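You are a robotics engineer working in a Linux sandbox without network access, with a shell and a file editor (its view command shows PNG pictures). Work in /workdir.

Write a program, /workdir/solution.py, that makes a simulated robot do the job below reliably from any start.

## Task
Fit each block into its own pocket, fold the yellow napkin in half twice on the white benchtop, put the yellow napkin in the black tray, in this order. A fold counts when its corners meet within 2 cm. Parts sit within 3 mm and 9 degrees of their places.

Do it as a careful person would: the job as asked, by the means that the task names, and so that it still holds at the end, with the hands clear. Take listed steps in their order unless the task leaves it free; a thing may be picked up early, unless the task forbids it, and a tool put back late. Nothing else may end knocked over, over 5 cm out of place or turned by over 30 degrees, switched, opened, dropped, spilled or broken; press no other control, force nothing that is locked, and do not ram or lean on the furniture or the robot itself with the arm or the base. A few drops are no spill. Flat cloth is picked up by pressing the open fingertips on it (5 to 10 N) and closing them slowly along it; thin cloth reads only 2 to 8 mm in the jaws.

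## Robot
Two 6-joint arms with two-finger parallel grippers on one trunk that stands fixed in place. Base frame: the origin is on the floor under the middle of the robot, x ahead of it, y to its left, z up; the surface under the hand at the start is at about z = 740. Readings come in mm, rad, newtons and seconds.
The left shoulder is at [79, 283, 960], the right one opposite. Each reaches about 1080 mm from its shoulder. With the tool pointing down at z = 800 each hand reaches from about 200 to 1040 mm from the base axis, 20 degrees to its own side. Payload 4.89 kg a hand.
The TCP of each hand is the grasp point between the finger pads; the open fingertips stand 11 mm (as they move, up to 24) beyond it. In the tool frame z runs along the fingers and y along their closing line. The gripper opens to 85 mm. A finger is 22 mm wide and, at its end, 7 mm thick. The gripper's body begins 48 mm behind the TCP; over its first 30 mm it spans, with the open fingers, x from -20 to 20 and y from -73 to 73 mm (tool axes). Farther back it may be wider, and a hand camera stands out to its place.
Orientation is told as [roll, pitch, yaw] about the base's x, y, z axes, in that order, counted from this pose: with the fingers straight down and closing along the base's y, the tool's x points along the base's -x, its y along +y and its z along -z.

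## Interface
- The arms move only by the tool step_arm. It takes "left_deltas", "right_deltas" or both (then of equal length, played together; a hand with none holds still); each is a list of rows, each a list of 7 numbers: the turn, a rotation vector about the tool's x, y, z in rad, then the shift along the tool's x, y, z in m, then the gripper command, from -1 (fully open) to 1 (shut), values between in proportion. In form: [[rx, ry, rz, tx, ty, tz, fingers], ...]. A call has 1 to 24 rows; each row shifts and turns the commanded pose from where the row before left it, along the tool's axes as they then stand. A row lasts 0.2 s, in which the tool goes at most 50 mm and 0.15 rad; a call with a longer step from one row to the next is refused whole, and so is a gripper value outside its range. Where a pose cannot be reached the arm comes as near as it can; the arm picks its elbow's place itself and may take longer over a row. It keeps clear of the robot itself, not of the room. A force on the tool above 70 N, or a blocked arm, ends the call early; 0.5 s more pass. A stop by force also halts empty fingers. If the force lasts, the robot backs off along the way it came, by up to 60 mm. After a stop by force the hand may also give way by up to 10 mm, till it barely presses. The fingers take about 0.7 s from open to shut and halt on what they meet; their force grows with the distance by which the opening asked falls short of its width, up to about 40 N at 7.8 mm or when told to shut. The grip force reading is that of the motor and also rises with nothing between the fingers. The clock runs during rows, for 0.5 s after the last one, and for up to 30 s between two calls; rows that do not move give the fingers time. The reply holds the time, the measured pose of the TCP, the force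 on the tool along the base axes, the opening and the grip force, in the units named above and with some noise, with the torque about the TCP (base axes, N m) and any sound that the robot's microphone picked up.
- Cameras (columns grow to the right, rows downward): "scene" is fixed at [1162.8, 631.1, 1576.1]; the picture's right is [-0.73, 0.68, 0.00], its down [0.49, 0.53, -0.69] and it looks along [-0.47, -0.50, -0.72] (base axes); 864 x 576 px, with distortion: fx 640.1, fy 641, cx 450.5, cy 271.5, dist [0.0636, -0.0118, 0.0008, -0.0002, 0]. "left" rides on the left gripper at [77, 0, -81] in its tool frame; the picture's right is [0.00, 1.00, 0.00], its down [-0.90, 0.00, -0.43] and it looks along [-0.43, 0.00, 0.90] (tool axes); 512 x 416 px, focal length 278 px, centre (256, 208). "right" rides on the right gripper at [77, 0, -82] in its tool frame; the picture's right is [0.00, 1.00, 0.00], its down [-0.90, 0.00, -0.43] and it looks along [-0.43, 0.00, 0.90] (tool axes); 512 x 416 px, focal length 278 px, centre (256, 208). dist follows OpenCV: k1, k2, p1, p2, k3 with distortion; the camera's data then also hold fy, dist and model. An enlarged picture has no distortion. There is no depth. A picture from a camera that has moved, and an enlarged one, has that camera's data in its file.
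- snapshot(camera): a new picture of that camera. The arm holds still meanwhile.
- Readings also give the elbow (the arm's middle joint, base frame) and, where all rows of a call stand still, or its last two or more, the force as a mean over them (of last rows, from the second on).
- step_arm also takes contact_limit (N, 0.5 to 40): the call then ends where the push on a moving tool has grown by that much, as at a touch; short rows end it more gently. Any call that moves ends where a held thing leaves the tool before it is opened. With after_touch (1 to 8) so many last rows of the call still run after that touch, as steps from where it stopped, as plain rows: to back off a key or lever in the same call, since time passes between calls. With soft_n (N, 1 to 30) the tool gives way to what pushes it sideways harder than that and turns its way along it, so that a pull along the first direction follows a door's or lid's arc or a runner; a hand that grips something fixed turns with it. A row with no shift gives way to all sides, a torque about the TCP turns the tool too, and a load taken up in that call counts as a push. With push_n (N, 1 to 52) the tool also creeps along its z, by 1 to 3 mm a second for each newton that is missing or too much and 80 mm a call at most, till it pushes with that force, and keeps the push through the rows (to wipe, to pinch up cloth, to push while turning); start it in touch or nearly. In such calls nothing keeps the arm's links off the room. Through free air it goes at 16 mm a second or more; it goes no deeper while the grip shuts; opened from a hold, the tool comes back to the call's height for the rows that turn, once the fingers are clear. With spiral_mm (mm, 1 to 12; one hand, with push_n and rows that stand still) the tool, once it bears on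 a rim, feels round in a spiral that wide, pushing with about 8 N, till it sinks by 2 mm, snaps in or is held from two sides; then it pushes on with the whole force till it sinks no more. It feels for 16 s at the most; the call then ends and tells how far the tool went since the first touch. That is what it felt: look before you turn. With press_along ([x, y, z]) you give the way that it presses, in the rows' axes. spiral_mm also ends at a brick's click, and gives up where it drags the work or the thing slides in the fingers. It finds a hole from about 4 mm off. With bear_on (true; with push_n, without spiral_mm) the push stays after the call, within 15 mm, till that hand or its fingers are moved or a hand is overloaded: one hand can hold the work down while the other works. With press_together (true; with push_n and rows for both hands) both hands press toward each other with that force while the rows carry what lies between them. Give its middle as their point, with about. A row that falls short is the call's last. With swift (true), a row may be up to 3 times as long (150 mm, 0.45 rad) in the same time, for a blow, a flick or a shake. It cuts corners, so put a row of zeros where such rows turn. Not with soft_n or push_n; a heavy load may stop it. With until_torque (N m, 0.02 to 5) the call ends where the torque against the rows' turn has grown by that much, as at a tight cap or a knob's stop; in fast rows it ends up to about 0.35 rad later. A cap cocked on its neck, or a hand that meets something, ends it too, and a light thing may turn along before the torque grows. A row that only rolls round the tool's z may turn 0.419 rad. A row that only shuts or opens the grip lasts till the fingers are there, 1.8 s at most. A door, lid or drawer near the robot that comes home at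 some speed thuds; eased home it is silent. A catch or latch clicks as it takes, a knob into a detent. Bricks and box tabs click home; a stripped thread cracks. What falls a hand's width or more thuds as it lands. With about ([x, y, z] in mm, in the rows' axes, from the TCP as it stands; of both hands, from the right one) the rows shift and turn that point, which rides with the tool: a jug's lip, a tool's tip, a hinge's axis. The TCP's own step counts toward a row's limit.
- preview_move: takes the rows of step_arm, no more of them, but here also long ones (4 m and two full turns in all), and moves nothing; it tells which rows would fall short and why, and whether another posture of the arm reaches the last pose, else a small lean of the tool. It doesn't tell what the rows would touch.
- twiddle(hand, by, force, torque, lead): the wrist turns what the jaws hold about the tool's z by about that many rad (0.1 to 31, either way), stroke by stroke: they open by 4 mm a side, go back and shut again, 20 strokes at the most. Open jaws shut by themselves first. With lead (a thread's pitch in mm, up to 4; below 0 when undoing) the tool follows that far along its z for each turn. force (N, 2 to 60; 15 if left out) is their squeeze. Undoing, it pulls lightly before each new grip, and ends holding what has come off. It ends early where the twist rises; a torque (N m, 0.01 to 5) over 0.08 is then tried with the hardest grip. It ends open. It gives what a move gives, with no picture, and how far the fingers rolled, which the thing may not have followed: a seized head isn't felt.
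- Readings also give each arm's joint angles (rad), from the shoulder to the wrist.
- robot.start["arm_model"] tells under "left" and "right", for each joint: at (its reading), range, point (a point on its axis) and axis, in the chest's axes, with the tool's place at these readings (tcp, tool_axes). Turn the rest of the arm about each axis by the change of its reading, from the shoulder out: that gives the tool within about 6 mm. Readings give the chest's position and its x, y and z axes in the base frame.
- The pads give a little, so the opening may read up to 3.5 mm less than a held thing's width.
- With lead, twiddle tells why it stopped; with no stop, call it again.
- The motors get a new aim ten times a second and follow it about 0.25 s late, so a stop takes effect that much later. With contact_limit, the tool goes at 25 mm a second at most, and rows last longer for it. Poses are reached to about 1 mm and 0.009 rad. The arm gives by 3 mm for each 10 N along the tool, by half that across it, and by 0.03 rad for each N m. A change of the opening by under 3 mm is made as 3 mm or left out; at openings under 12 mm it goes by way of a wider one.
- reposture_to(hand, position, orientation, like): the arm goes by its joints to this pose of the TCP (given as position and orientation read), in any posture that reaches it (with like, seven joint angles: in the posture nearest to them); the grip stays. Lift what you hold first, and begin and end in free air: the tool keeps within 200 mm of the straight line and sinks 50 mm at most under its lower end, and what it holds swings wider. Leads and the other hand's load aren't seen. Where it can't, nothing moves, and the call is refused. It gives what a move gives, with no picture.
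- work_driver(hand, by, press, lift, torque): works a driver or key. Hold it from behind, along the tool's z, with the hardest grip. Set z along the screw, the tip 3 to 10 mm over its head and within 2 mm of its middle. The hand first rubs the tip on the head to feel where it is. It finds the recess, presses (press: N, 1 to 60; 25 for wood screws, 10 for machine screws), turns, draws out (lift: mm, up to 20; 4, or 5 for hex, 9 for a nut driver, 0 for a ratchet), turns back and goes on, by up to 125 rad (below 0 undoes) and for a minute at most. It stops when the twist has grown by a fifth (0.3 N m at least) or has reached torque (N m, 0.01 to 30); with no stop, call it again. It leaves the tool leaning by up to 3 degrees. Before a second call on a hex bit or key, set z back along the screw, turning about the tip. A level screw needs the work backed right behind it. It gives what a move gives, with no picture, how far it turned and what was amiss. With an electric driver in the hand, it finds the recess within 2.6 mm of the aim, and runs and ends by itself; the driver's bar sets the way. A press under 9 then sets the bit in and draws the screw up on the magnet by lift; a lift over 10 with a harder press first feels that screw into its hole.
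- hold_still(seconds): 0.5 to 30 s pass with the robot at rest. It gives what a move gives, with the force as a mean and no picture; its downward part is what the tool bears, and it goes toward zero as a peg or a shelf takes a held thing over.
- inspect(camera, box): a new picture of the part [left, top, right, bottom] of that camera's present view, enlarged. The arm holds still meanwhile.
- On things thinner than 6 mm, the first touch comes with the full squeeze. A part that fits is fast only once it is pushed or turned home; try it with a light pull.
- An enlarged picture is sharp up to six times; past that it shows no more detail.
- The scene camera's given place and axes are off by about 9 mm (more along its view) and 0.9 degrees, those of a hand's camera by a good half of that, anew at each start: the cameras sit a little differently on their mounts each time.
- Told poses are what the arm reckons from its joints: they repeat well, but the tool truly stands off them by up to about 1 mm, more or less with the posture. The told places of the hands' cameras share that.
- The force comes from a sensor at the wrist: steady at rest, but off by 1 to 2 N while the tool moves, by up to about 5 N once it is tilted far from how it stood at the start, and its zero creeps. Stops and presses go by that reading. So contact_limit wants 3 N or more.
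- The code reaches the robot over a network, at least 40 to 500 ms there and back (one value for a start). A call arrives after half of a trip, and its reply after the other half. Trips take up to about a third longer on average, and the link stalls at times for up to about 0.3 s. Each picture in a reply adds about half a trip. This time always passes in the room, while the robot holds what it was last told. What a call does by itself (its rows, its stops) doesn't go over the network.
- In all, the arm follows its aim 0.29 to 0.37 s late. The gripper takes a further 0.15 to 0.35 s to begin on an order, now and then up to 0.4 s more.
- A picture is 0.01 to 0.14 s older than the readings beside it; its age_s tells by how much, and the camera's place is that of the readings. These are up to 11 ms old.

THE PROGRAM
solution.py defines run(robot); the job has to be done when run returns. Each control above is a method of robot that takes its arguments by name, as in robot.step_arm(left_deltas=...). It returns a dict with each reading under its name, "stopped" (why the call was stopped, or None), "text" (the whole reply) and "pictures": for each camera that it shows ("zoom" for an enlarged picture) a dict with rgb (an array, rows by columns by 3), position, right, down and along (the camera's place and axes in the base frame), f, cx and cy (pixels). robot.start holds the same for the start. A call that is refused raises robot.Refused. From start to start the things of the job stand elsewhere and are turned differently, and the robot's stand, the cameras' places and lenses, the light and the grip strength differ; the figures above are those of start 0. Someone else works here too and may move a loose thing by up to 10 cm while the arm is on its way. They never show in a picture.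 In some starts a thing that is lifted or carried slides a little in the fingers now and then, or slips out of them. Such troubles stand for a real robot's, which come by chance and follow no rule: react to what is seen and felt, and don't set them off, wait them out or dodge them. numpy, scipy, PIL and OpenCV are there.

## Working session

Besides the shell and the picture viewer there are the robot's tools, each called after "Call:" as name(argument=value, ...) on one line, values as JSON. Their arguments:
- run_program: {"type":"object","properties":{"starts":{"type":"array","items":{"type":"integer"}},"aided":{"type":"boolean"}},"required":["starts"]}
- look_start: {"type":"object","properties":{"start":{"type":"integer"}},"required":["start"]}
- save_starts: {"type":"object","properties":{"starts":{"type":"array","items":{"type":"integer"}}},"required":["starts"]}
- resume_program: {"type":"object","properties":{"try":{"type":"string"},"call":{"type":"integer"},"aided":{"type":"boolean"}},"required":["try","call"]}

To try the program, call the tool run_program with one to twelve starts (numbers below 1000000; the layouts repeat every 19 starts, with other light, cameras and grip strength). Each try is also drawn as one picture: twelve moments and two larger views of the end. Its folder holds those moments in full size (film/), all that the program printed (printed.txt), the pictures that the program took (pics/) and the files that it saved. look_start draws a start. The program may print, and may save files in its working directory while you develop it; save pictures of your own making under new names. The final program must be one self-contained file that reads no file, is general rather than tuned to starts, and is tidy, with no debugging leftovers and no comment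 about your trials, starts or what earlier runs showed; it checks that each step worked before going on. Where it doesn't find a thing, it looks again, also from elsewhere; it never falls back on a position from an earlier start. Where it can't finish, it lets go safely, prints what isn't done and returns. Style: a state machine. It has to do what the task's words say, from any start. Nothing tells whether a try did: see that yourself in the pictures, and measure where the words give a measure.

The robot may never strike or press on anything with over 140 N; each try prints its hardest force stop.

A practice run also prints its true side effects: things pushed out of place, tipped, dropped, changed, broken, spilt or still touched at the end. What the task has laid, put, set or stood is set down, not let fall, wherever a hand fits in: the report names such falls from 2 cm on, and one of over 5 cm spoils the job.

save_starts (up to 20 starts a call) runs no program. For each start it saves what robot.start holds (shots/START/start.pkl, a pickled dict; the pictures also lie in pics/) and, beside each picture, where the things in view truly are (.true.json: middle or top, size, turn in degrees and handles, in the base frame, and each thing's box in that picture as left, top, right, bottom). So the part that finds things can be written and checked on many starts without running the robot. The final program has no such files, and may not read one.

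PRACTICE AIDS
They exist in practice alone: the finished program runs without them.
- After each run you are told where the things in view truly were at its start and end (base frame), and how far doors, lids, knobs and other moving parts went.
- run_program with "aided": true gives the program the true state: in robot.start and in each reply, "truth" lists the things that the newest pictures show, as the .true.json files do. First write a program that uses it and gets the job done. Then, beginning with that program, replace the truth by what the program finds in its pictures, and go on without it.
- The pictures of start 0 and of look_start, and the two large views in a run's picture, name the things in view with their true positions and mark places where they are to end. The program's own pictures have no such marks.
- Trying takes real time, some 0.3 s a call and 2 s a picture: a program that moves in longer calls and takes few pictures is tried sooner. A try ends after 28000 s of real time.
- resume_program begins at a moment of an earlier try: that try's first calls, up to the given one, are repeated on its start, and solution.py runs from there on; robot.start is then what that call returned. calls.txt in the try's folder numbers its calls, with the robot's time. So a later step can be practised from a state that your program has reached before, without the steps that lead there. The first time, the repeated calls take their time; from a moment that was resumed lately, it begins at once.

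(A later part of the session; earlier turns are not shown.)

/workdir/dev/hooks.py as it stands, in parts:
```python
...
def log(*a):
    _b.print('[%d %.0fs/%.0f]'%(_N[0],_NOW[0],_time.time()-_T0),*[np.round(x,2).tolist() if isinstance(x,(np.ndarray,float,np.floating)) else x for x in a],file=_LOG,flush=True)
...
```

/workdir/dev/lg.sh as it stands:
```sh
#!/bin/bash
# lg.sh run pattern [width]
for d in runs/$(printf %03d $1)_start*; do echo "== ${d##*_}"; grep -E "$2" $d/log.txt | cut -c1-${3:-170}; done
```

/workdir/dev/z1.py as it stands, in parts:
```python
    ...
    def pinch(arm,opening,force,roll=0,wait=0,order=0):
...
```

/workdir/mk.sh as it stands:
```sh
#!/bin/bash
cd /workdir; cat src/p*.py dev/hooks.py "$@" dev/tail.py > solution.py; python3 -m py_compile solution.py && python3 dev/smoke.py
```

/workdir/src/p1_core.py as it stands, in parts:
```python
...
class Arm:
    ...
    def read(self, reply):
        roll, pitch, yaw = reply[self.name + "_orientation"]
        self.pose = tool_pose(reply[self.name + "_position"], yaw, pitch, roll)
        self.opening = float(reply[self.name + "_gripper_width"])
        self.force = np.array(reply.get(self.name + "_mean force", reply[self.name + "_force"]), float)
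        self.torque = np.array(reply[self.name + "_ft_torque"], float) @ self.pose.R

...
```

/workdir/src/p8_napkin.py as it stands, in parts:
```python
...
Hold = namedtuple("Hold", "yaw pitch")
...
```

```bash
cd /workdir; cat dev/z1.py; echo -------; cat dev/z2.py; echo ------; cat dev/resume521.py; echo -----; cat dev/hooks.py; echo ----; cat dev/tail.py
```

```text
def truth(job):
    job.rig.call('snapshot',camera='scene'); return own().copy()
def diag_tug(job,by,force,anchor_force=14):
    H,rig=job.napkin_hands,job.rig; s=job.sheet; Q=truth(job); F=Q[2,:2]; C=s.corners[length(s.corners-F).argmax()]; u=unit(F-C)
    g,puller=H.plan_tug(C+30*u,F-28*u,by); holder=rig.other(puller); way=at_height(u,0)
    poses=H.approach(g); H.touch_down(poses)
    rig.play({holder:[holder.still()]*3},push_n=anchor_force,bear_on=True,press_along=straight_down(holder.pose))
    count=int(by/4)+2
    rows=[puller.still()]*3+[puller.row(puller.pose,puller.pose.shifted(way*by/count))]*count
    rig.play({puller:rows+[puller.still()]},push_n=force,press_along=straight_down(puller.pose)); log('MOVE tug',by,force,puller.force,holder.force)
    H.withdraw(25*UP); _TAG[0]='check_quarter'; job.see_napkin()
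def run(robot):
    job=resumed(robot); H,rig=job.napkin_hands,job.rig; job.napkin_hint=np.array([700,-220.]); job.tray_shift=-36
    sheet=job.see_napkin(); O=truth(job)
    side=sheet.side_facing((-1,0)); weave=sheet.weave(side,4,least=-14); so=np.minimum(weave.lacks[0],0)
    hems,crease=sheet.fold_ends(weave,(NAPKIN_SIDE+so[0]-so[1])/2,17)
    u=unit(crease-hems); grasp=H.plan_fold(hems+MORE*u+OFF*left_of(u),crease+OFF*left_of(u),OPEN); _TAG[0]='fold_twice'
    def rep(tag):
        Q=truth(job); log('MOVE',tag,np.int32(np.round((Q-O)[:,1]*[-1,-1,1,1])).tolist(),'dx',np.int32(np.round((Q-O)[:,0])).tolist(),[a.opening for a in rig.arms])
    def pinch(arm,opening,force,roll=0,wait=0,order=0):
        h=grasp.holds[arm]; pose=tips_at(grasp.places[arm],0,grasp.line+h.yaw,h.pitch,opening)
        if abs(arm.order-opening)>2: rig.set_fingers({arm:opening})
        opt=H.press({arm:pose},force)
        rows=[]
        for arm.order in (*np.arange(arm.opening-1,19,-6.25),18): rows.append(arm.still())
        if roll:
            piv=tip_of(arm)+at_height(left_of(u),0)*12*np.sign(roll); T=Frame(piv,spin(-roll*at_height(u,0)))@arm.pose.shifted(-piv)
            rows+=[arm.still(),arm.row(arm.pose,T),arm.still()]
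        arm.order=order; rows+=[arm.still()]*(1+wait)
        if rig.play({arm:rows},**opt): log('MOVE stopped',arm.opening); rig.play({arm:[arm.still()]*(1+wait)},**opt)
        rep(arm.name)
    H.approach(grasp)
    variant(rig,pinch,rep,H)
    here=H.station(); start=H.fold_stations(here.span,OPEN)[0]; H.hang(here,start)
    if FULL:
        H.carry(H.fold_stations(here.span,OPEN),step=15); H.slip_off((AWAY,0),37); job.napkin_hint=np.array([730,-220.])
        _TAG[0]='check_quarter'; job.see_napkin(); after(job)
-------
FULL=1; MORE=6; OPEN=66; OFF=0
def variant(rig,pinch,rep,H):
    pinch(rig.right,66,12); pinch(rig.left,66,12,roll=0.12,wait=5)
def after(job):
    diag_tug(job,16,5)
------
_D={'model': {'left': {'at': [0.05637, 0.22811, 0.0, 1.54165, 1.77064, 1.57045, 0.0562], 'range': [[-2.96706, 2.96706], [-1.65806, 1.95477], [0.0, 0.0], [0.03491, 2.86234], [-1.15192, 4.76475], [-2.96706, 2.96706], [-3.05433, 3.05433]], 'point': [[60.0, 420.0, 0.0], [52.2, 282.2, 0.0], [52.2, 282.2, 0.0], [155.5, 407.6, 414.0], [539.2, 386.0, 336.5], [532.1, 259.2, 336.5], [632.0, 253.5, 236.6]], 'axis': [[0.0, 0.0, -1.0], [0.0563, 0.9984, 0.0], [0.0, 0.0, 0.0], [0.0563, 0.9984, 0.0], [-0.0563, -0.9984, 0.0], [0.9984, -0.0563, 0.0009], [-0.0008, 0.0003, 1.0]], 'slides': [False, False, False, False, False, False, False], 'tcp': [632.1, 253.5, 94.6], 'tool_axes': [[-1.0, 0.0001, -0.0008], [0.0001, 1.0, -0.0003], [0.0008, -0.0003, -1.0]]}, 'right': {'at': [-0.09495, 0.24051, 0.0, 1.71391, 1.95512, 1.57097, -0.09477], 'range': [[-2.96706, 2.96706], [-1.65806, 1.95477], [0.0, 0.0], [0.03491, 2.86234], [-1.15192, 4.76475], [-2.96706, 2.96706], [-3.05433, 3.05433]], 'point': [[60.0, -420.0, 0.0], [73.1, -282.6, 0.0], [73.1, -282.6, 0.0], [161.4, -422.6, 412.8], [523.3, -457.1, 266.0], [535.3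, -330.7, 266.0], [635.0, -340.2, 166.1]], 'axis': [[0.0, 0.0, 1.0], [0.0948, 0.9955, 0.0], [0.0, 0.0, 0.0], [0.0948, 0.9955, 0.0], [-0.0948, -0.9955, 0.0], [-0.9955, 0.0948, -0.0006], [0.0006, -0.0002, -1.0]], 'slides': [False, False, False, False, False, False, False], 'tcp': [635.0, -340.2, 24.1], 'tool_axes': [[-1.0, 0.0001, -0.0006], [0.0001, 1.0, -0.0002], [0.0006, -0.0002, -1.0]]}}, 'chest': [0.1, 0.1, 960.1], 'fix': [[-3.3265528304944127, -0.7284228611250457, -0.35675427953181627], [[0.999994875993356, 0.00038769098928279105, 0.0031776851211895276], [-0.0003715248396605019, 0.9999869951134364, -0.0050864106493441735], [-0.0031796157513315363, 0.0050852039975870685, 0.9999820152102621]]], 'tints': {'scene': [1.0186335403726707, 1.0272108843537415, 0.9540000000000001], 'left': [1.0870445344129556, 1.008298755186722, 0.9054054054054054]}, 'board': [955.0, 77.0, 40.0], 'tray': [770.0, -521.0]}
def resumed(robot):
    _pk.dump(_D,open('shim.pkl','wb'))
    class P:
        Refused=robot.Refused
        def __getattr__(s,n): return getattr(robot,n)
    p=P(); r=dict(robot.hold_still(seconds=0.5)); pics={}
    for c in ('left','right','scene'):
        q=robot.snapshot(camera=c); pics[c]=q['pictures'][c]; _note(q)
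    r.update(arm_model=_D['model'],pictures=pics); r['chest position']=_D['chest']; p.start=r
    job=Job(p); S=job.scene; job.rig.left.fix=Frame(*_D['fix']); S.tints.update({k:np.array(v) for k,v in _D['tints'].items()})
    S.board=Frame([*_D['board'][:2],760],turn(np.radians(_D['board'][2]))); S.tray=Frame([*_D['tray'],740]); S.front=_D['tray'][0]-197; S.seated=set(SHAPES)
    _SC[0]=S; return job
def run(robot):
    resumed(robot).run(State.CHECK_QUARTER)
-----
# ---- dev hooks
import builtins as _b, traceback as _tbk, pickle as _pk, time as _time, os as _os
_LOG=open('log.txt','w'); _T0=_time.time(); _N=[0]; _TRUTH={}; _NOW=[0.0]
def log(*a):
    _b.print('[%d %.0fs/%.0f]'%(_N[0],_NOW[0],_time.time()-_T0),*[np.round(x,2).tolist() if isinstance(x,(np.ndarray,float,np.floating)) else x for x in a],file=_LOG,flush=True)
def _note(r):
    for t in r.get('truth',[]) or []: _TRUTH[t['name']]=t
_call=Rig.call
def _logged(self,control,**kw):
    _N[0]+=1
    r=_call(self,control,**kw); _note(r); _NOW[0]=r.get('t') or _NOW[0]
    if control not in('snapshot','inspect'):
        arms=[a for a in self.arms if a.name+'_deltas' in kw]
        extra=[l for l in r['text'].split('\n') if not l.startswith(('t:','left_','right_','chest','left joints','right joints'))]
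        log(' ',control,max([len(v) for k,v in kw.items() if k.endswith('deltas')]+[0]),{k:v for k,v in kw.items() if not k.endswith('deltas')} or '',
            *['%s p%s a%s f%s t%.2f w%.1f'%(a.name[0],a.pose.p.tolist(),tool_angles(a.pose).round(3).tolist(),a.force.round(1).tolist(),a.torque[0],a.opening) for a in arms],*[e[:200] for e in extra])
    else:
        name=list(r['pictures'])[0]; d=dict(r['pictures'][name]); 
        d['rgb']=cv2.imencode('.png',d['rgb'])[1]
        _os.makedirs('k',exist_ok=True)
        _pk.dump(dict(data=d,camera=kw['camera'],truth=r.get('truth'),reply={k:v for k,v in self.reply.items() if k not in('pictures','text','truth')},
                      fix={a.name:(a.fix.p,a.fix.R) for a in self.arms},mount={a.name:(a.mount.p,a.mount.R) for a in self.arms},tag=_TAG[0],tint=_SC[0].tints.get(kw['camera']) if _SC[0] else None),open('k/%03d.pkl'%_N[0],'wb'))
        log('  pic',kw['camera'],_TAG[0])
    return r
_TAG=['']
Rig.call=_logged
_init=Rig.__init__
def _init2(self,robot):
    _init(self,robot); _note(robot.start); log('begin',_time.strftime('%H:%M:%S'))
Rig.__init__=_init2
def print(*a): log('PRINT',*a)
def _tb(sh):
    t=_TRUTH.get(sh.name+' block')
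    if not t: return None
    R=turn(np.radians(t['yaw'])); c=(sh.section.max(0)+sh.section.min(0))/2
    return Frame(np.array(t['centre'])-R@at_height(c,0),R)
_SC=[None]
def _wrapstate(name):
    f=getattr(Job,name)
    def g(self):
        _SC[0]=self.scene; _TAG[0]=name; h=self.block_hand
        log('STATE',name,h.shape.name if h.shape and 'block' in name else '')
        r=f(self)
        if name=='choose_block' and r is State.TAKE_BLOCK: log('GRIP',h.shape.name,'pocket' if h.for_pocket else 'STAGE','w',h.grip.width,'cost',h.grip.cost,np.degrees(tool_angles(h.grip.hold)).round())
        if name=='find_blocks': log('FOUND',len(self.scene.seated),{s.name[:4]:(round(float(length(f.p-_tb(s).p)),1) if _tb(s) else '?') for s,f in self.scene.loose.items()})
        return r
    setattr(Job,name,g)
for _s in State:
    if hasattr(Job,_s.name.lower()): _wrapstate(_s.name.lower())
_ch=BlockHand.check_hold
def _ch2(self,p,c):
    e=self.held(); old=self.hold; _ch(self,p,c); t=_tb(self.shape)
    log('HOLD',self.shape.name,'CHANGED' if self.hold is not old else 'kept','now-exp',self.held().p-e.p,np.degrees(rotvec_of(self.held().R@e.R.T)).round(),'true-exp',(t.p-e.p) if t else '',_TRUTH.get(self.shape.name+' block',{}).get('tilt'))
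BlockHand.check_hold=_ch2
_tr=Scene.track
def _tr2(self,shape,least):
    f=self.loose[shape]; r=_tr(self,shape,least); t=_tb(shape)
    log('TRACK',shape.name,least,'LOST' if r is None else 'ok','true-last',(t.p-f.p) if t else '', 'true-seen',(t.p-r.p) if t and r else ''); return r
Scene.track=_tr2
def nap(): return _TRUTH['yellow napkin']
def own(): return np.array(nap()['own_corners'])
def lognap(tag):
    n=nap(); O=own(); log('NAP',tag,np.int32(O).tolist(),'open',n['lies_open'],'top',n['top_z'])
def gaps(tag):
    O=own(); D=length(O[:,None]-O); log('GAPS',tag,np.int32(D[np.triu_indices(4,1)]).tolist(),'MAX %.0f'%D.max())
_sn=Job.see_napkin
def _sn2(self):
    s=_sn(self); c=s.cloth; aided='yellow napkin' in _TRUTH
    if aided: lognap(_TAG[0])
    log('CLOTH area',c.area/340**2,'sides',np.int32(length(s.sides)),'misfit %.0f'%s.misfit,'hems',[(int(h.span),sum(h.cornered)) for h in c.hems[:4]])
    try:
        if c.area>0.7*340**2: log('LACKS',[np.int32(np.round(s.weave(k,5).lacks[:,0])).tolist() for k in range(4)],[bool(s.open_from(k)) for k in range(4)])
        if _TAG[0]=='check_half':
            k=s.side_facing((-1,0)); log('LEDGES',self.pale_on_top,np.int32(np.round(s.weave(k+1,5,self.pale_on_top,-24).lacks.T*[[-1],[1]])).tolist(),'along',np.int32(np.round(s.weave(k,4,least=-14).lacks.T)).tolist())
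        if _TAG[0]=='check_tray': log('TRAY',np.int32(self.scene.tray.local(at_height(s.corners,740))[:,:2]).tolist(),np.int32(np.array(nap()['corners'])-[*_TRUTH['kit tray']['top'][:2],740]).tolist() if aided else '')
    except Exception as e: log('ERR',repr(e))
    if _TAG[0].startswith('check'):
        if aided: gaps(_TAG[0])
        O=own()[:,:2] if aided else s.corners
        if _TAG[0]=='check_half': O=s.corners
        t=_TAG[0]; _TAG[0]='s_'+t; self.rig.overview(prism(np.vstack([s.corners+25,s.corners-25]),740,770)); _TAG[0]=t
    return s
Job.see_napkin=_sn2
def glance(H,tag):
    t=_TAG[0]; _TAG[0]=tag; P=np.array([tip_of(a)[:2] for a in H.holds]); z=max(tip_of(a)[2] for a in H.holds)
    H.rig.overview(prism(np.vstack([P+90,P-90]),740,z+20)); _TAG[0]=t
    if 'yellow napkin' in _TRUTH: lognap(tag)
_pi=NapkinHands.pinch
def _pi2(self,g,*f):
    log('PINCH line %.2f cost %.2f'%(g.line-ACROSS,g.cost),*[(a.name[0],g.places[a].round().tolist(),np.round(h,2).tolist(),'corner at %.0f'%length(own()[:,:2]-g.places[a]).min() if 'yellow napkin' in _TRUTH else '') for a,h in g.holds.items()])
    try: _pi(self,g,*f)
    finally: log('PINCHED',[a.opening for a in g.holds])
    if g.opening>=FOLD_OPENING:
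        t=_TAG[0]; _TAG[0]='p_'+t
        for a in g.holds:
            p=tip_of(a); y=a.pose.R[:,1]; self.rig.view(a,np.array([p+70*y,p-70*y,p+UP*30,p-UP*20]))
        _TAG[0]=t
NapkinHands.pinch=_pi2
_ga=NapkinHands.gather
def _ga2(self,arm,*a):
    try: _ga(self,arm,*a)
    finally: log('GATHERED',arm.opening)
    t=_TAG[0]; _TAG[0]='p_'+t; p=tip_of(arm); y=arm.pose.R[:,1]; self.rig.view(arm,np.array([p+50*y,p-50*y,p+UP*30,p-UP*20])); _TAG[0]=t
NapkinHands.gather=_ga2
_ha=NapkinHands.hang
def _ha2(self,here,start):
    _ha(self,here,start)
    if _TAG[0]!='spread': glance(self,'h_'+_TAG[0])
NapkinHands.hang=_ha2
_dt=NapkinHands.draw_taut
def _dt2(self,*s):
    r=_dt(self,*s); log('TAUT',r); return r
NapkinHands.draw_taut=_dt2

_tu=NapkinHands.tug
def _tu2(self,g,puller,by):
    log('TUG by %.0f'%by,puller.name[0],*[(a.name[0],g.places[a].round().tolist(),np.round(h,2).tolist()) for a,h in g.holds.items()]); _tu(self,g,puller,by)
NapkinHands.tug=_tu2
_sm=Job.smooth
def _sm2(self):
    log('SLACK',[[int(s.amount) for s in g] for g in self.sheet.slacks()]); return _sm(self)
Job.smooth=_sm2
----
_run=run
def run(robot):
    try: _run(robot)
    except Exception as e:
        log('CRASH',_tbk.format_exc()); _b.print('CRASH',repr(e)[:80])
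```

```bash
cd /workdir; cat dev/a1.py; cat > dev/z2.py <<'E'
FULL=1; MORE=4; OPEN=62; OFF=0
def variant(rig,pinch,rep,H):
    pinch(rig.right,62,12,wait=3); pinch(rig.left,62,12,wait=4,order=8)
def after(job): pass
E
./mk.sh dev/resume521.py dev/z1.py dev/z2.py
```

```text
import re,glob,sys,ast,numpy as np
for d in sorted(glob.glob('runs/%03d_*'%int(sys.argv[1]))):
    L=open(d+'/log.txt').read().split('\n')
    for i,l in enumerate(L):
        if 'STATE fold_twice' in l:
            half=[x for x in L[:i] if 'NAP check_half' in x][-1]; H=np.array(ast.literal_eval(re.search(r'\[\[.*\]\]',half)[0]))
            led=[x for x in L[:i] if 'LEDGES' in x][-1]
            j=next((k for k in range(i,len(L)) if 'NAP h_fold_twice' in L[k] or 'PRINT' in L[k]))
            if 'PRINT' in L[j]: continue
            G=np.array(ast.literal_eval(re.search(r'\[\[.*\]\]',L[j])[0]))
            seq=[]
            for x in L[i:j]:
                if 'PINCHED' in x: seq.append(x.split('PINCHED')[1]); break
                m=re.search(r'l p\[.*?a\[(.*?)\] f\[(.*?)\] t(\S+) w(\S+)',x)
                if m: seq.append('%s/%s/%s'%(m[1].split(', ')[2],m[2].split(', ')[2],m[3]))
            o=np.argsort(-H[:,1]); print(d[-7:],l.split()[0],'+y:',[(int(H[k,0]),int(H[k,2]-740),int(G[k,2])) for k in o[:2]],'-y:',[(int(H[k,0]),int(H[k,2]-740),int(G[k,2])) for k in o[2:]],'\n     ',' '.join(seq[1:]),'ledge',re.search(r'\[\[(.*?)\]',led)[1].split(', ')[2])
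smoke ok
```

Call:
resume_program(try="049_start15", call=386, aided=true)

```text
start 15: the program ran to its end; ended at 793 s after 24 calls; force stops 0; side effects: kit napkin is still touched; picture: runs/057_start15/film.png
truly, at the start (base frame, mm): block board middle [955.0, 77.0, 750.0], turned 40.0 degrees; square block middle [925.0, 253.0, 761.0], turned 166.0 degrees; round block middle [708.0, 32.0, 761.0], turned -103.0 degrees; hexagonal block middle [652.0, -49.0, 761.0], turned -45.0 degrees; triangular block middle [817.0, 362.0, 761.0], turned 133.0 degrees; oblong block middle [677.0, 112.0, 761.0], turned -30.0 degrees; half-round block middle [810.0, 13.0, 761.0], turned -86.0 degrees; pentagonal block middle [741.0, 303.0, 761.0], turned 18.0 degrees; oval block middle [792.0, 108.0, 761.0], turned -159.0 degrees; trapezoid block middle [647.0, 395.0, 761.0], turned -75.0 degrees; yellow napkin middle [818.0, -199.0, 760.0], its own corners [[808.0, -108.0, 741.0], [742.0, -179.0, 741.0], [819.0, -292.0, 741.0], [905.0, -139.0, 741.0]], 27% lying open; white benchtop top [925.0, -150.0, 740.0], turned -90.0 degrees; kit tray top [770.0, -485.0, 744.0], turned -90.0 degrees; black tray middle [770.0, -485.0, 755.0], turned -90.0 degrees
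truly, at the end (base frame, mm): block board middle [955.0, 77.0, 750.0], turned 40.0 degrees; square block middle [877.0, 84.0, 768.0], turned 129.0 degrees; round block middle [919.0, 119.0, 768.0], turned -95.0 degrees; hexagonal block middle [962.0, 155.0, 768.0], turned -21.0 degrees; triangular block middle [910.0, 37.0, 768.0], turned 160.0 degrees; oblong block middle [955.0, 77.0, 768.0], turned 39.0 degrees; half-round block middle [997.0, 114.0, 768.0], turned 40.0 degrees; pentagonal block middle [948.0, 0.0, 768.0], turned -33.0 degrees; oval block middle [990.0, 34.0, 768.0], turned -141.0 degrees; trapezoid block middle [1034.0, 69.0, 768.0], turned 40.0 degrees; yellow napkin middle [719.0, -215.0, 795.0], its own corners [[669.0, -158.0, 741.0], [661.0, -160.0, 746.0], [663.0, -288.0, 748.0], [660.0, -291.0, 749.0]], 16% lying open; white benchtop top [925.0, -150.0, 740.0], turned -90.0 degrees; kit tray top [771.0, -520.0, 744.0], turned -90.0 degrees; black tray middle [771.0, -520.0, 755.0], turned -90.0 degrees
CRASH Trouble('the left hand ended 72 mm short (stopped in row 8 (left hand): the held
```

```bash
cd /workdir; dev/lg.sh 57 'MOVE|NAP [hc]|GAPS|CRASH|PRINT' 200; sed -n 1,140p src/p1_core.py
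```

```text
== start15
[13 780s/41] MOVE right [11, 10, 9, 7] dx [27, 29, 29, 31] [62.2, 3.0]
[19 791s/72] MOVE left [32, 35, 27, 28] dx [5, 6, 9, 11] [8.1, 3.0]
[20 793s/79] CRASH Traceback (most recent call last):
"""Fit nine blocks into their pockets, fold the napkin twice and lay it in the tray.

Lengths are in mm, angles in rad, and places in the robot's base frame.
"""
from collections import namedtuple
from enum import Enum, auto
from itertools import product

import cv2
import numpy as np
from scipy import ndimage
from scipy.optimize import least_squares
from scipy.spatial.transform import Rotation

# ---------------------------------------------------------------- geometry

UP = np.array([0.0, 0.0, 1.0])
FINGERS_DOWN = np.diag([-1.0, 1.0, -1.0])
BENCH_Z = 740.0


class Trouble(Exception):
    """A step did not work out; the text says what was seen or felt."""


def wrap(angle):
    return (angle + np.pi) % (2 * np.pi) - np.pi


def length(v):
    return np.linalg.norm(v, axis=-1)


def unit(v):
    v = np.asarray(v, float)
    return v / np.maximum(length(v), 1e-9)[..., None]


def heading(v):
    return float(np.arctan2(v[1], v[0]))


def towards(angle):
    return np.array([np.cos(angle), np.sin(angle)])


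def left_of(v):
    return np.stack([-v[..., 1], v[..., 0]], -1)


def at_height(xy, z):
    xy = np.asarray(xy, float)[..., :2]
    return np.concatenate([xy, np.full(xy.shape[:-1] + (1,), float(z))], -1)


def turn(yaw=0.0, pitch=0.0, roll=0.0):
    cy, sy, cp, sp, cr, sr = (f(a) for a in (yaw, pitch, roll) for f in (np.cos, np.sin))
    return np.array([[cy * cp, cy * sp * sr - sy * cr, cy * sp * cr + sy * sr],
                     [sy * cp, sy * sp * sr + cy * cr, sy * sp * cr - cy * sr],
                     [-sp, cp * sr, cp * cr]])


def spin(rotvec):
    return cv2.Rodrigues(np.asarray(rotvec, float))[0]


def rotvec_of(axes):
    return Rotation.from_matrix(axes).as_rotvec()


class Frame:
    """A rigid placement: origin p and axes R (as columns)."""

    def __init__(self, p, R=None):
        self.p = np.array(p, float)
        self.R = np.eye(3) if R is None else np.array(R, float)

    def __matmul__(self, other):
        return Frame(self.p + self.R @ other.p, self.R @ other.R)

    def inverse(self):
        return Frame(-self.R.T @ self.p, self.R.T)

    def carry(self, points):
        return np.asarray(points, float) @ self.R.T + self.p

    def local(self, points):
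        return (np.asarray(points, float) - self.p) @ self.R

    def shifted(self, by):
        return Frame(self.p + by, self.R)

    def raised(self, by):
        return self.shifted(by * UP)

    def backed(self, by):
        return self.shifted(-by * self.R[:, 2])

    @property
    def yaw(self):
        return heading(self.R[:, 0])

    @property
    def lean(self):
        return float(np.arccos(np.clip(abs(self.R[2, 2]), 0, 1)))


def tool_pose(p, yaw=0.0, pitch=0.0, roll=0.0):
    return Frame(p, turn(yaw, pitch, roll) @ FINGERS_DOWN)


def tool_angles(pose):
    m = pose.R @ FINGERS_DOWN
    return np.array([np.arctan2(m[1, 0], m[0, 0]), -np.arcsin(np.clip(m[2, 0], -1, 1)),
                     np.arctan2(m[2, 1], m[2, 2])])


def straight_down(pose):
    """The way down, in a tool's axes."""
    return [float(v) for v in -pose.R[2]]


def outside_by(polygon, points):
    """Signed distance of points from a convex, anticlockwise polygon (a lower bound outside)."""
    normals = -left_of(unit(np.roll(polygon, -1, 0) - polygon))
    return (points @ normals.T - (polygon * normals).sum(1)).max(-1)


def hull_of(points):
    return cv2.convexHull(np.float32(points))[:, 0].astype(float)


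# ---------------------------------------------------------------- cameras

class Picture:
    """An image with its camera; `fix` corrects the told camera place, in the camera's own axes."""

    def __init__(self, data, fix=None):
        self.rgb = np.asarray(data["rgb"])
        axes = np.column_stack([data["right"], data["down"], data["along"]])
```

```bash
cd /workdir; sed -n 140,490p src/p1_core.py | grep -n "def \|class " ; sed -n '/^class Arm/,/def posture/p' src/p1_core.py; cat > dev/z2.py <<'E'
FULL=1; MORE=4; OPEN=62; OFF=0
def variant(rig,pinch,rep,H):
    pinch(rig.right,62,12,wait=3); pinch(rig.left,62,12,wait=4,order=5.5)
def after(job): pass
E
./mk.sh dev/resume521.py dev/z1.py dev/z2.py
```

```text
14:    def pixels(self, points, camera=None):
18:    def rays(self, pixels):
22:    def on_level(self, pixels, z):
26:    def scale_at(self, point):
30:    def shows(self, pixels, margin=2):
35:    def outline_mask(self, points):
42:def sample(image, pixels):
63:def tip_reach(opening):
68:def box_corners(x, y, z):
72:def hand_boxes(opening):
83:class Arm:
86:    def __init__(self, name, start):
93:        def in_plane(v):
110:    def read(self, reply):
117:    def posture(self, pose):
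129:    def slack(self, pose):
136:    def bulk(self, pose):
149:    def ground_room(self, pose):
154:    def leaning_out(self, pose, pivot):
163:    def facing(self, target, distance, yaw=None):
168:    def reaches(self, *poses, margin=6.0):
171:    def angles(self, pose):
177:    def drawn_in(self, pose):
187:    def between(self, a, b, fractions):
192:    def rows_needed(self, a, b, step):
195:    def row(self, a, b):
200:    def still(self):
203:    def hand_mask(self, picture):
214:class Rig:
217:    def __init__(self, robot):
223:    def other(self, arm):
226:    def arm_gap(self, poses):
231:    def call(self, control, **arguments):
242:    def play(self, rows, **options):
251:    def plan_rows(self, paths, step):
272:    def move(self, paths, step=ROW_SHIFT, rest=0, **options):
277:    def go(self, paths, step=ROW_SHIFT, rest=0):
285:    def crossing(self, arm, goal, height):
290:    def park(self, arm):
293:    def clear_way(self, paths):
303:    def travel(self, arm, goal, height=TRAVEL_Z):
312:    def travel_both(self, goals, height=TRAVEL_Z):
319:    def set_fingers(self, openings, rest=1):
324:    def view(self, arm, points=None):
336:    def overview(self, points=None):
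344:    def box_round(lens, camera, points):
class Arm:
    """One arm: its reach, its readings and its camera's mount."""

    def __init__(self, name, start):
        model = start["arm_model"][name]
        points = np.array(model["point"], float)
        axes = np.array(model["axis"], float)
        tcp = np.array(model["tcp"], float)
        across = unit(axes[1])

        def in_plane(v):
            return float(length(v - (v @ across) * across))

        self.name = name
        self.side = 1 if name == "left" else -1
        self.base = np.array(start["chest position"], float) + at_height(points[0], points[1][2])
        self.upper, self.fore = in_plane(points[3] - points[1]), in_plane(points[4] - points[3])
        self.span = self.upper + self.fore
        self.offset = abs(float((tcp - points[0]) @ across))
        self.wrist = abs(float((points[6] - points[5]) @ axes[5]))
        self.hand_length = abs(float((tcp - points[5]) @ axes[6]))
        self.twist_limit = float(model["range"][6][1])
        self.read(start)
        self.order = self.opening
        self.mount = self.pose.inverse() @ Picture(start["pictures"][name]).told
        self.fix = Frame([0, 0, 0])

    def read(self, reply):
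        roll, pitch, yaw = reply[self.name + "_orientation"]
        self.pose = tool_pose(reply[self.name + "_position"], yaw, pitch, roll)
        self.opening = float(reply[self.name + "_gripper_width"])
        self.force = np.array(reply.get(self.name + "_mean force", reply[self.name + "_force"]), float)
        self.torque = np.array(reply[self.name + "_ft_torque"], float) @ self.pose.R

    def posture(self, pose):
smoke ok
```

Call:
resume_program(try="049_start15", call=386, aided=true)

```text
start 15: the program ran to its end; ended at 815 s after 34 calls; force stops 0; side effects: none; picture: runs/058_start15/film.png
truly, at the start (base frame, mm): block board middle [955.0, 77.0, 750.0], turned 40.0 degrees; square block middle [925.0, 253.0, 761.0], turned 166.0 degrees; round block middle [708.0, 32.0, 761.0], turned -103.0 degrees; hexagonal block middle [652.0, -49.0, 761.0], turned -45.0 degrees; triangular block middle [817.0, 362.0, 761.0], turned 133.0 degrees; oblong block middle [677.0, 112.0, 761.0], turned -30.0 degrees; half-round block middle [810.0, 13.0, 761.0], turned -86.0 degrees; pentagonal block middle [741.0, 303.0, 761.0], turned 18.0 degrees; oval block middle [792.0, 108.0, 761.0], turned -159.0 degrees; trapezoid block middle [647.0, 395.0, 761.0], turned -75.0 degrees; yellow napkin middle [818.0, -199.0, 760.0], its own corners [[808.0, -108.0, 741.0], [742.0, -179.0, 741.0], [819.0, -292.0, 741.0], [905.0, -139.0, 741.0]], 27% lying open; white benchtop top [925.0, -150.0, 740.0], turned -90.0 degrees; kit tray top [770.0, -485.0, 744.0], turned -90.0 degrees; black tray middle [770.0, -485.0, 755.0], turned -90.0 degrees
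truly, at the end (base frame, mm): block board middle [955.0, 77.0, 750.0], turned 40.0 degrees; square block middle [877.0, 84.0, 768.0], turned 129.0 degrees; round block middle [919.0, 119.0, 768.0], turned -95.0 degrees; hexagonal block middle [962.0, 155.0, 768.0], turned -21.0 degrees; triangular block middle [910.0, 37.0, 768.0], turned 160.0 degrees; oblong block middle [955.0, 77.0, 768.0], turned 39.0 degrees; half-round block middle [997.0, 114.0, 768.0], turned 40.0 degrees; pentagonal block middle [948.0, 0.0, 768.0], turned -33.0 degrees; oval block middle [990.0, 34.0, 768.0], turned -141.0 degrees; trapezoid block middle [1034.0, 69.0, 768.0], turned 40.0 degrees; yellow napkin middle [736.0, -215.0, 744.0], its own corners [[646.0, -154.0, 741.0], [674.0, -132.0, 741.0], [659.0, -142.0, 750.0], [652.0, -137.0, 748.0]], 26% lying open; white benchtop top [925.0, -150.0, 740.0], turned -90.0 degrees; kit tray top [771.0, -520.0, 744.0], turned -90.0 degrees
```

```bash
cd /workdir; dev/lg.sh 58 'MOVE|NAP [hc]|GAPS|CRASH|PRINT' 200; grep -n "step_arm" runs/058_start15/log.txt | tail -8 | cut -c1-330
```

```text
== start15
[13 778s/41] MOVE right [10, 8, 6, 4] dx [27, 29, 28, 30] [62.2, 4.4]
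[18 789s/76] MOVE left [31, 35, 29, 28] dx [3, 5, 3, 5] [6.3, 4.4]
[21 796s/104] NAP h_fold_twice [[546, -154, 785], [554, -135, 810], [527, -146, 800], [525, -137, 791]] open 0.08 top 950.0
[29 815s/160] NAP check_quarter [[646, -154, 741], [674, -132, 741], [659, -142, 750], [652, -137, 748]] open 0.26 top 765.0
[29 815s/160] GAPS check_quarter [35, 19, 19, 20, 23, 8] MAX 36
24:[19 793s/88]   step_arm 11  l p[627.2, -215.1, 948.7] a[-0.005, -0.395, 0.0] f[-0.8, 1.8, 0.0] t0.23 w5.9 r p[766.8, -217.1, 953.5] a[-0.012, 0.298, 0.003] f[-0.6, -0.3, -0.5] t-0.06 w4.4
25:[20 796s/102]   step_arm 12  l p[528.7, -145.8, 955.5] a[-1.572, -0.4, -0.003] f[-1.0, 0.4, 0.8] t-0.13 w5.5 r p[527.7, -286.9, 954.9] a[-1.567, 0.293, 0.002] f[0.4, 0.3, 0.2] t0.10 w4.4
28:[22 802s/135]   step_arm 24  l p[740.4, -147.2, 808.2] a[-1.433, -0.41, -0.379] f[-0.5, -0.6, 0.5] t-0.08 w5.5 r p[743.6, -287.1, 807.1] a[-1.707, 0.274, -0.45] f[-0.5, 0.6, 0.2] t-0.06 w4.4
29:[23 804s/144]   step_arm 6  l p[795.6, -146.4, 778.1] a[-1.494, -0.482, -0.241] f[-1.5, -0.3, 1.2] t-0.22 w5.5 r p[801.1, -287.4, 776.2] a[-1.71, 0.272, -0.469] f[-0.6, 0.4, 0.1] t-0.07 w4.4
30:[24 805s/149]   step_arm 2  l p[795.5, -146.4, 778.1] a[-1.494, -0.482, -0.241] f[-1.3, -0.3, 1.2] t-0.20 w21.5 r p[801.0, -287.4, 776.2] a[-1.71, 0.272, -0.469] f[-0.5, 0.2, 0.2] t-0.04 w22.6
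31:[25 807s/154]   step_arm 7  l p[810.9, -130.0, 877.6] a[-1.494, -0.481, -0.239] f[-0.9, 0.2, 0.4] t-0.12 w21.5 r p[838.8, -287.8, 876.3] a[-1.71, 0.27, -0.468] f[-0.5, 0.2, 0.2] t-0.02 w22.6
32:[26 811s/157]   step_arm 16  r p[379.9, -541.4, 1049.5] a[0.0, -0.004, 0.003] f[-0.7, -0.3, -0.4] t0.03 w22.6
33:[27 815s/159]   step_arm 10  l p[665.5, -175.2, 1132.6] a[-1.578, -0.113, 0.164] f[-1.1, 1.5, 0.3] t-0.12 w85.1
```

```bash
cd /workdir
sed -n '/def posture/,/def drawn_in/p' src/p1_core.py; sed -n '/^def tip_reach/,/^class Arm/p' src/p1_core.py
python3 - <<'E'
import re
s=open('/workdir/dev/z1.py').read()
s=s.replace("_TAG[0]='fold_twice'\n","_TAG[0]='fold_twice'\n    grasp.holds[rig.left]=Hold(grasp.holds[rig.left].yaw,np.sign(grasp.holds[rig.left].pitch)*LEAN); log('MOVE strip',np.int32(O).tolist(),hems,crease,list(grasp.holds.values()))\n",1)
open('/workdir/dev/z1.py','w').write(s)
E
cat > dev/z2.py <<'E'
FULL=1; MORE=6; OPEN=64; OFF=0; LEAN=0.78
def variant(rig,pinch,rep,H):
    pinch(rig.right,64,12,wait=3); pinch(rig.left,64,12,wait=4)
def after(job): pass
E
./mk.sh dev/resume521.py dev/z1.py dev/z2.py
```

```text
    def posture(self, pose):
        """The arm plane's azimuth, the stretch from shoulder to wrist, the last joint's angle, the
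        fingers' part across the arm plane and the place of the middle wrist joint."""
        z = pose.R[:, 2]
        w = pose.p - self.hand_length * z - self.base
        azimuth = heading(w) + self.side * np.arcsin(min(1.0, self.offset / max(np.hypot(w[0], w[1]), 1.0)))
        c, s = np.cos(azimuth), np.sin(azimuth)
        u = unit([-z[2] * c, -z[2] * s, z[0] * c + z[1] * s])
        w = w - self.wrist * u
        twist = -wrap(np.pi - np.arctan2(u @ pose.R[:, 1], u @ pose.R[:, 0]))
        return Posture(azimuth, np.hypot(w[0] * c + w[1] * s, w[2]), twist, z[1] * c - z[0] * s, self.base + w)

    def slack(self, pose):
        """How much farther the arm could stretch; below zero where the pose is out of reach."""
        posture = self.posture(pose)
        if abs(posture.twist) > self.twist_limit - 0.04 or abs(posture.across) > 0.9 or posture.stretch < 150:
            return -1000.0
        return self.span - posture.stretch

    def bulk(self, pose):
        """Balls (x, y, z, radius) that enclose the hand, the wrist and the forearm."""
        posture = self.posture(pose)
        out = at_height(towards(posture.azimuth), 0)
        root = posture.wrist + self.side * self.offset * np.cross(UP, out)
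        rise = np.arctan2((root - self.base)[2], (root - self.base) @ out)
        rise += np.arccos(np.clip((self.upper ** 2 + posture.stretch ** 2 - self.fore ** 2)
                                  / (2 * self.upper * posture.stretch), -1, 1))
        elbow = self.base + self.upper * (np.cos(rise) * out + np.sin(rise) * UP)
        joints = [pose.backed(self.hand_length).p, posture.wrist, root, elbow]
        links = np.vstack([np.linspace(a, b, n) for a, b, n in zip(joints, joints[1:], (3, 4, 9))])
        return np.vstack([np.c_[pose.carry(HAND_BALLS[:, :3]), HAND_BALLS[:, 3]], np.c_[links, np.repeat((56, 74), (8, 8))]])

    def ground_room(self, pose):
        """How far the wrist and the forearm keep above the things on the bench."""
        links = self.bulk(pose)[len(HAND_BALLS):]
        return float((links[:, 2] - links[:, 3]).min() - BENCH_Z - 50)

    def leaning_out(self, pose, pivot):
        """The pose, leant about a point toward the shoulder as little as it takes to reach it."""
        axis = np.cross(at_height(towards(self.posture(pose).azimuth), 0), UP)
        for lean in np.arange(0, 1.3, 0.05):
            leant = Frame(pivot, spin(lean * axis)) @ pose.shifted(-pivot)
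            if self.posture(leant).stretch < self.span - 15:
                break
        return leant

    def facing(self, target, distance, yaw=None):
        """A pose from which the camera has a good view of a target."""
        yaw = self.posture(tool_pose(target)).azimuth if yaw is None else yaw
        return self.leaning_out(tool_pose(target, yaw).backed(distance), np.asarray(target, float))

    def reaches(self, *poses, margin=6.0):
        return all(self.slack(pose) >= margin for pose in poses)

    def angles(self, pose):
        """Yaw, pitch and roll, with the yaw counted so that the wrist never winds past its stop."""
        posture, angles = self.posture(pose), tool_angles(pose)
        angles[0] = posture.azimuth + posture.twist + wrap(angles[0] - posture.azimuth - posture.twist)
        return angles

    def drawn_in(self, pose):
def tip_reach(opening):
    """How far the fingertips stand beyond the TCP."""
    return 24.0 - 13.0 * (opening / FULL_OPENING) ** 2


def box_corners(x, y, z):
    return np.array([(a, b, c) for a in x for b in y for c in z], float)


def hand_boxes(opening):
    """Finger pads, finger links, body and camera as (x, y, z) ranges in the tool frame."""
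    tip, pad = tip_reach(opening), opening / 2
    boxes = [((-38, 38), (-45, 45), (-150, -60)), ((-20, 20), (-66, 66), (-80, -42)),
             ((55, 105), (-24, 24), (-110, -62)), ((-70, -35), (-30, 30), (-140, -80))]
    for s in (-1, 1):
        boxes.append(((-11, 11), (s * pad, s * (pad + 8)), (tip - 38, tip)))
        boxes.append(((-14, 14), (s * pad, s * (pad + 28)), (-45, tip - 36)))
    return boxes


class Arm:
smoke ok
```

Call:
resume_program(try="049_start15", call=386, aided=true)

```text
start 15: the program ran to its end; ended at 817 s after 35 calls; force stops 0; side effects: none; picture: runs/059_start15/film.png
truly, at the start (base frame, mm): block board middle [955.0, 77.0, 750.0], turned 40.0 degrees; square block middle [925.0, 253.0, 761.0], turned 166.0 degrees; round block middle [708.0, 32.0, 761.0], turned -103.0 degrees; hexagonal block middle [652.0, -49.0, 761.0], turned -45.0 degrees; triangular block middle [817.0, 362.0, 761.0], turned 133.0 degrees; oblong block middle [677.0, 112.0, 761.0], turned -30.0 degrees; half-round block middle [810.0, 13.0, 761.0], turned -86.0 degrees; pentagonal block middle [741.0, 303.0, 761.0], turned 18.0 degrees; oval block middle [792.0, 108.0, 761.0], turned -159.0 degrees; trapezoid block middle [647.0, 395.0, 761.0], turned -75.0 degrees; yellow napkin middle [818.0, -199.0, 760.0], its own corners [[808.0, -108.0, 741.0], [742.0, -179.0, 741.0], [819.0, -292.0, 741.0], [905.0, -139.0, 741.0]], 27% lying open; white benchtop top [925.0, -150.0, 740.0], turned -90.0 degrees; kit tray top [770.0, -485.0, 744.0], turned -90.0 degrees; black tray middle [770.0, -485.0, 755.0], turned -90.0 degrees
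truly, at the end (base frame, mm): block board middle [955.0, 77.0, 750.0], turned 40.0 degrees; square block middle [877.0, 84.0, 768.0], turned 129.0 degrees; round block middle [919.0, 119.0, 768.0], turned -95.0 degrees; hexagonal block middle [962.0, 155.0, 768.0], turned -21.0 degrees; triangular block middle [910.0, 37.0, 768.0], turned 160.0 degrees; oblong block middle [955.0, 77.0, 768.0], turned 39.0 degrees; half-round block middle [997.0, 114.0, 768.0], turned 40.0 degrees; pentagonal block middle [948.0, 0.0, 768.0], turned -33.0 degrees; oval block middle [990.0, 34.0, 768.0], turned -141.0 degrees; trapezoid block middle [1034.0, 69.0, 768.0], turned 40.0 degrees; yellow napkin middle [732.0, -219.0, 745.0], its own corners [[649.0, -155.0, 741.0], [662.0, -139.0, 741.0], [657.0, -148.0, 751.0], [653.0, -143.0, 748.0]], 24% lying open; white benchtop top [925.0, -150.0, 740.0], turned -90.0 degrees; kit tray top [771.0, -520.0, 744.0], turned -90.0 degrees
```

```bash
cd /workdir; dev/lg.sh 59 'MOVE|NAP [hc]|GAPS|CRASH|PRINT' 250; tail -3 runs/059_start15/log.txt | cut -c1-330
```

```text
== start15
[7 762s/11] MOVE strip [[622, -47, 741], [615, -48, 748], [618, -378, 751], [611, -380, 751]] [628.85, -215.7] [760.23, -217.15] [Hold(yaw=0.0, pitch=np.float64(-0.78)), Hold(yaw=6.283185307179586, pitch=0.3)]
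[15 782s/54] MOVE right [6, 4, 7, 5] dx [28, 33, 34, 35] [64.0, 1.9]
[19 792s/91] MOVE left [34, 34, 31, 32] dx [5, 8, 11, 12] [3.7, 1.9]
[22 798s/121] NAP h_fold_twice [[529, -154, 787], [537, -140, 799], [512, -146, 798], [512, -142, 793]] open 0.07 top 953.0
[30 816s/169] NAP check_quarter [[649, -155, 741], [662, -139, 741], [657, -148, 751], [653, -143, 748]] open 0.24 top 769.0
[30 816s/169] GAPS check_quarter [20, 14, 14, 14, 12, 7] MAX 21
[30 816s/169] CLOTH area 0.23 sides [172, 165, 164, 159] misfit 17 hems [(170, 2), (140, 2), (115, 1), (110, 0)]
[30 816s/169] GAPS check_quarter [20, 14, 14, 14, 12, 7] MAX 21
[31 816s/170]   pic scene s_check_quarter
```

```bash
cd /workdir
cat > dev/z2.py <<'E'
FULL=1; MORE=5; OPEN=64; OFF=0; LEAN=0.98
def variant(rig,pinch,rep,H):
    pinch(rig.right,64,12,wait=3); pinch(rig.left,64,12,wait=4)
def after(job): pass
E
sed -i 's/grasp.holds\[rig.left\]=Hold(grasp.holds\[rig.left\].yaw,np.sign(grasp.holds\[rig.left\].pitch)\*LEAN)/grasp.holds[rig.left]=Hold(np.pi,LEAN); grasp.holds[rig.right]=Hold(grasp.holds[rig.right].yaw,0.15)/' dev/z1.py
./mk.sh dev/resume521.py dev/z1.py dev/z2.py
```

```text
smoke ok
```

Call:
resume_program(try="049_start15", call=386, aided=true)

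```text
start 15: the program ran to its end; ended at 801 s after 25 calls; force stops 0; side effects: kit napkin is still touched; picture: runs/060_start15/film.png
truly, at the start (base frame, mm): block board middle [955.0, 77.0, 750.0], turned 40.0 degrees; square block middle [925.0, 253.0, 761.0], turned 166.0 degrees; round block middle [708.0, 32.0, 761.0], turned -103.0 degrees; hexagonal block middle [652.0, -49.0, 761.0], turned -45.0 degrees; triangular block middle [817.0, 362.0, 761.0], turned 133.0 degrees; oblong block middle [677.0, 112.0, 761.0], turned -30.0 degrees; half-round block middle [810.0, 13.0, 761.0], turned -86.0 degrees; pentagonal block middle [741.0, 303.0, 761.0], turned 18.0 degrees; oval block middle [792.0, 108.0, 761.0], turned -159.0 degrees; trapezoid block middle [647.0, 395.0, 761.0], turned -75.0 degrees; yellow napkin middle [818.0, -199.0, 760.0], its own corners [[808.0, -108.0, 741.0], [742.0, -179.0, 741.0], [819.0, -292.0, 741.0], [905.0, -139.0, 741.0]], 27% lying open; white benchtop top [925.0, -150.0, 740.0], turned -90.0 degrees; kit tray top [770.0, -485.0, 744.0], turned -90.0 degrees; black tray middle [770.0, -485.0, 755.0], turned -90.0 degrees
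truly, at the end (base frame, mm): block board middle [955.0, 77.0, 750.0], turned 40.0 degrees; square block middle [877.0, 84.0, 768.0], turned 129.0 degrees; round block middle [919.0, 119.0, 768.0], turned -95.0 degrees; hexagonal block middle [962.0, 155.0, 768.0], turned -21.0 degrees; triangular block middle [910.0, 37.0, 768.0], turned 160.0 degrees; oblong block middle [955.0, 77.0, 768.0], turned 39.0 degrees; half-round block middle [997.0, 114.0, 768.0], turned 40.0 degrees; pentagonal block middle [948.0, 0.0, 768.0], turned -33.0 degrees; oval block middle [990.0, 34.0, 768.0], turned -141.0 degrees; trapezoid block middle [1034.0, 69.0, 768.0], turned 40.0 degrees; yellow napkin middle [610.0, -234.0, 873.0], its own corners [[583.0, -181.0, 788.0], [579.0, -162.0, 798.0], [570.0, -188.0, 802.0], [571.0, -180.0, 788.0]], 6% lying open; white benchtop top [925.0, -150.0, 740.0], turned -90.0 degrees; kit tray top [771.0, -520.0, 744.0], turned -90.0 degrees; black tray middle [771.0, -520.0, 755.0], turned -90.0 degrees
CRASH Trouble('the left hand ended 75 mm short (out of reach)')
```

```bash
cd /workdir; dev/lg.sh 60 'MOVE [rl]|NAP [hc]|GAPS|CRASH|PRINT' 250; tail -3 runs/060_start15/log.txt | cut -c1-330
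```

```text
== start15
[13 779s/44] MOVE right [9, 8, 10, 8] dx [30, 32, 28, 30] [64.0, 2.2]
[17 791s/99] MOVE left [36, 37, 36, 34] dx [2, 4, 2, 5] [3.7, 2.2]
[21 801s/143] CRASH Traceback (most recent call last):
    raise Trouble(f"the {arm.name} hand ended {miss:.0f} mm short ({stop or 'out of reach'})")
<run_path>.Trouble: the left hand ended 75 mm short (out of reach)
```

```bash
cd /workdir; cat > dev/z2.py <<'E'
FULL=1; MORE=8; OPEN=85; OFF=0; LEAN=0.7
def variant(rig,pinch,rep,H):
    pinch(rig.right,85,12,wait=3); pinch(rig.left,85,12,wait=4)
def after(job): pass
E
./mk.sh dev/resume521.py dev/z1.py dev/z2.py
```

```text
smoke ok
```

Call:
resume_program(try="049_start15", call=386, aided=true)

```text
start 15: the program ran to its end; ended at 804 s after 26 calls; force stops 0; side effects: kit napkin is still touched; picture: runs/061_start15/film.png
truly, at the start (base frame, mm): block board middle [955.0, 77.0, 750.0], turned 40.0 degrees; square block middle [925.0, 253.0, 761.0], turned 166.0 degrees; round block middle [708.0, 32.0, 761.0], turned -103.0 degrees; hexagonal block middle [652.0, -49.0, 761.0], turned -45.0 degrees; triangular block middle [817.0, 362.0, 761.0], turned 133.0 degrees; oblong block middle [677.0, 112.0, 761.0], turned -30.0 degrees; half-round block middle [810.0, 13.0, 761.0], turned -86.0 degrees; pentagonal block middle [741.0, 303.0, 761.0], turned 18.0 degrees; oval block middle [792.0, 108.0, 761.0], turned -159.0 degrees; trapezoid block middle [647.0, 395.0, 761.0], turned -75.0 degrees; yellow napkin middle [818.0, -199.0, 760.0], its own corners [[808.0, -108.0, 741.0], [742.0, -179.0, 741.0], [819.0, -292.0, 741.0], [905.0, -139.0, 741.0]], 27% lying open; white benchtop top [925.0, -150.0, 740.0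], turned -90.0 degrees; kit tray top [770.0, -485.0, 744.0], turned -90.0 degrees; black tray middle [770.0, -485.0, 755.0], turned -90.0 degrees
truly, at the end (base frame, mm): block board middle [955.0, 77.0, 750.0], turned 40.0 degrees; square block middle [877.0, 84.0, 768.0], turned 129.0 degrees; round block middle [919.0, 119.0, 768.0], turned -95.0 degrees; hexagonal block middle [962.0, 155.0, 768.0], turned -21.0 degrees; triangular block middle [910.0, 37.0, 768.0], turned 160.0 degrees; oblong block middle [955.0, 77.0, 768.0], turned 39.0 degrees; half-round block middle [997.0, 114.0, 768.0], turned 40.0 degrees; pentagonal block middle [948.0, 0.0, 768.0], turned -33.0 degrees; oval block middle [990.0, 34.0, 768.0], turned -141.0 degrees; trapezoid block middle [1034.0, 69.0, 768.0], turned 40.0 degrees; yellow napkin middle [612.0, -232.0, 868.0], its own corners [[574.0, -186.0, 788.0], [579.0, -164.0, 804.0], [563.0, -184.0, 809.0], [560.0, -182.0, 806.0]], 7% lying open; white benchtop top [925.0, -150.0, 740.0], turned -90.0 degrees; kit tray top [771.0, -520.0, 744.0], turned -90.0 degrees; black tray middle [771.0, -520.0, 755.0], turned -90.0 degrees
CRASH Trouble('the left hand ended 85 mm short (out of reach)')
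```

```bash
cd /workdir; dev/lg.sh 61 'MOVE [rl]|NAP [hc]|GAPS|CRASH|PRINT' 250; tail -1 runs/061_start15/log.txt | cut -c1-330
```

```text
== start15
[14 784s/63] MOVE right [10, 8, 8, 6] dx [39, 43, 36, 36] [84.7, 3.0]
[18 795s/111] MOVE left [43, 57, 51, 48] dx [12, 12, 0, 3] [3.7, 2.2]
[22 804s/152] CRASH Traceback (most recent call last):
```

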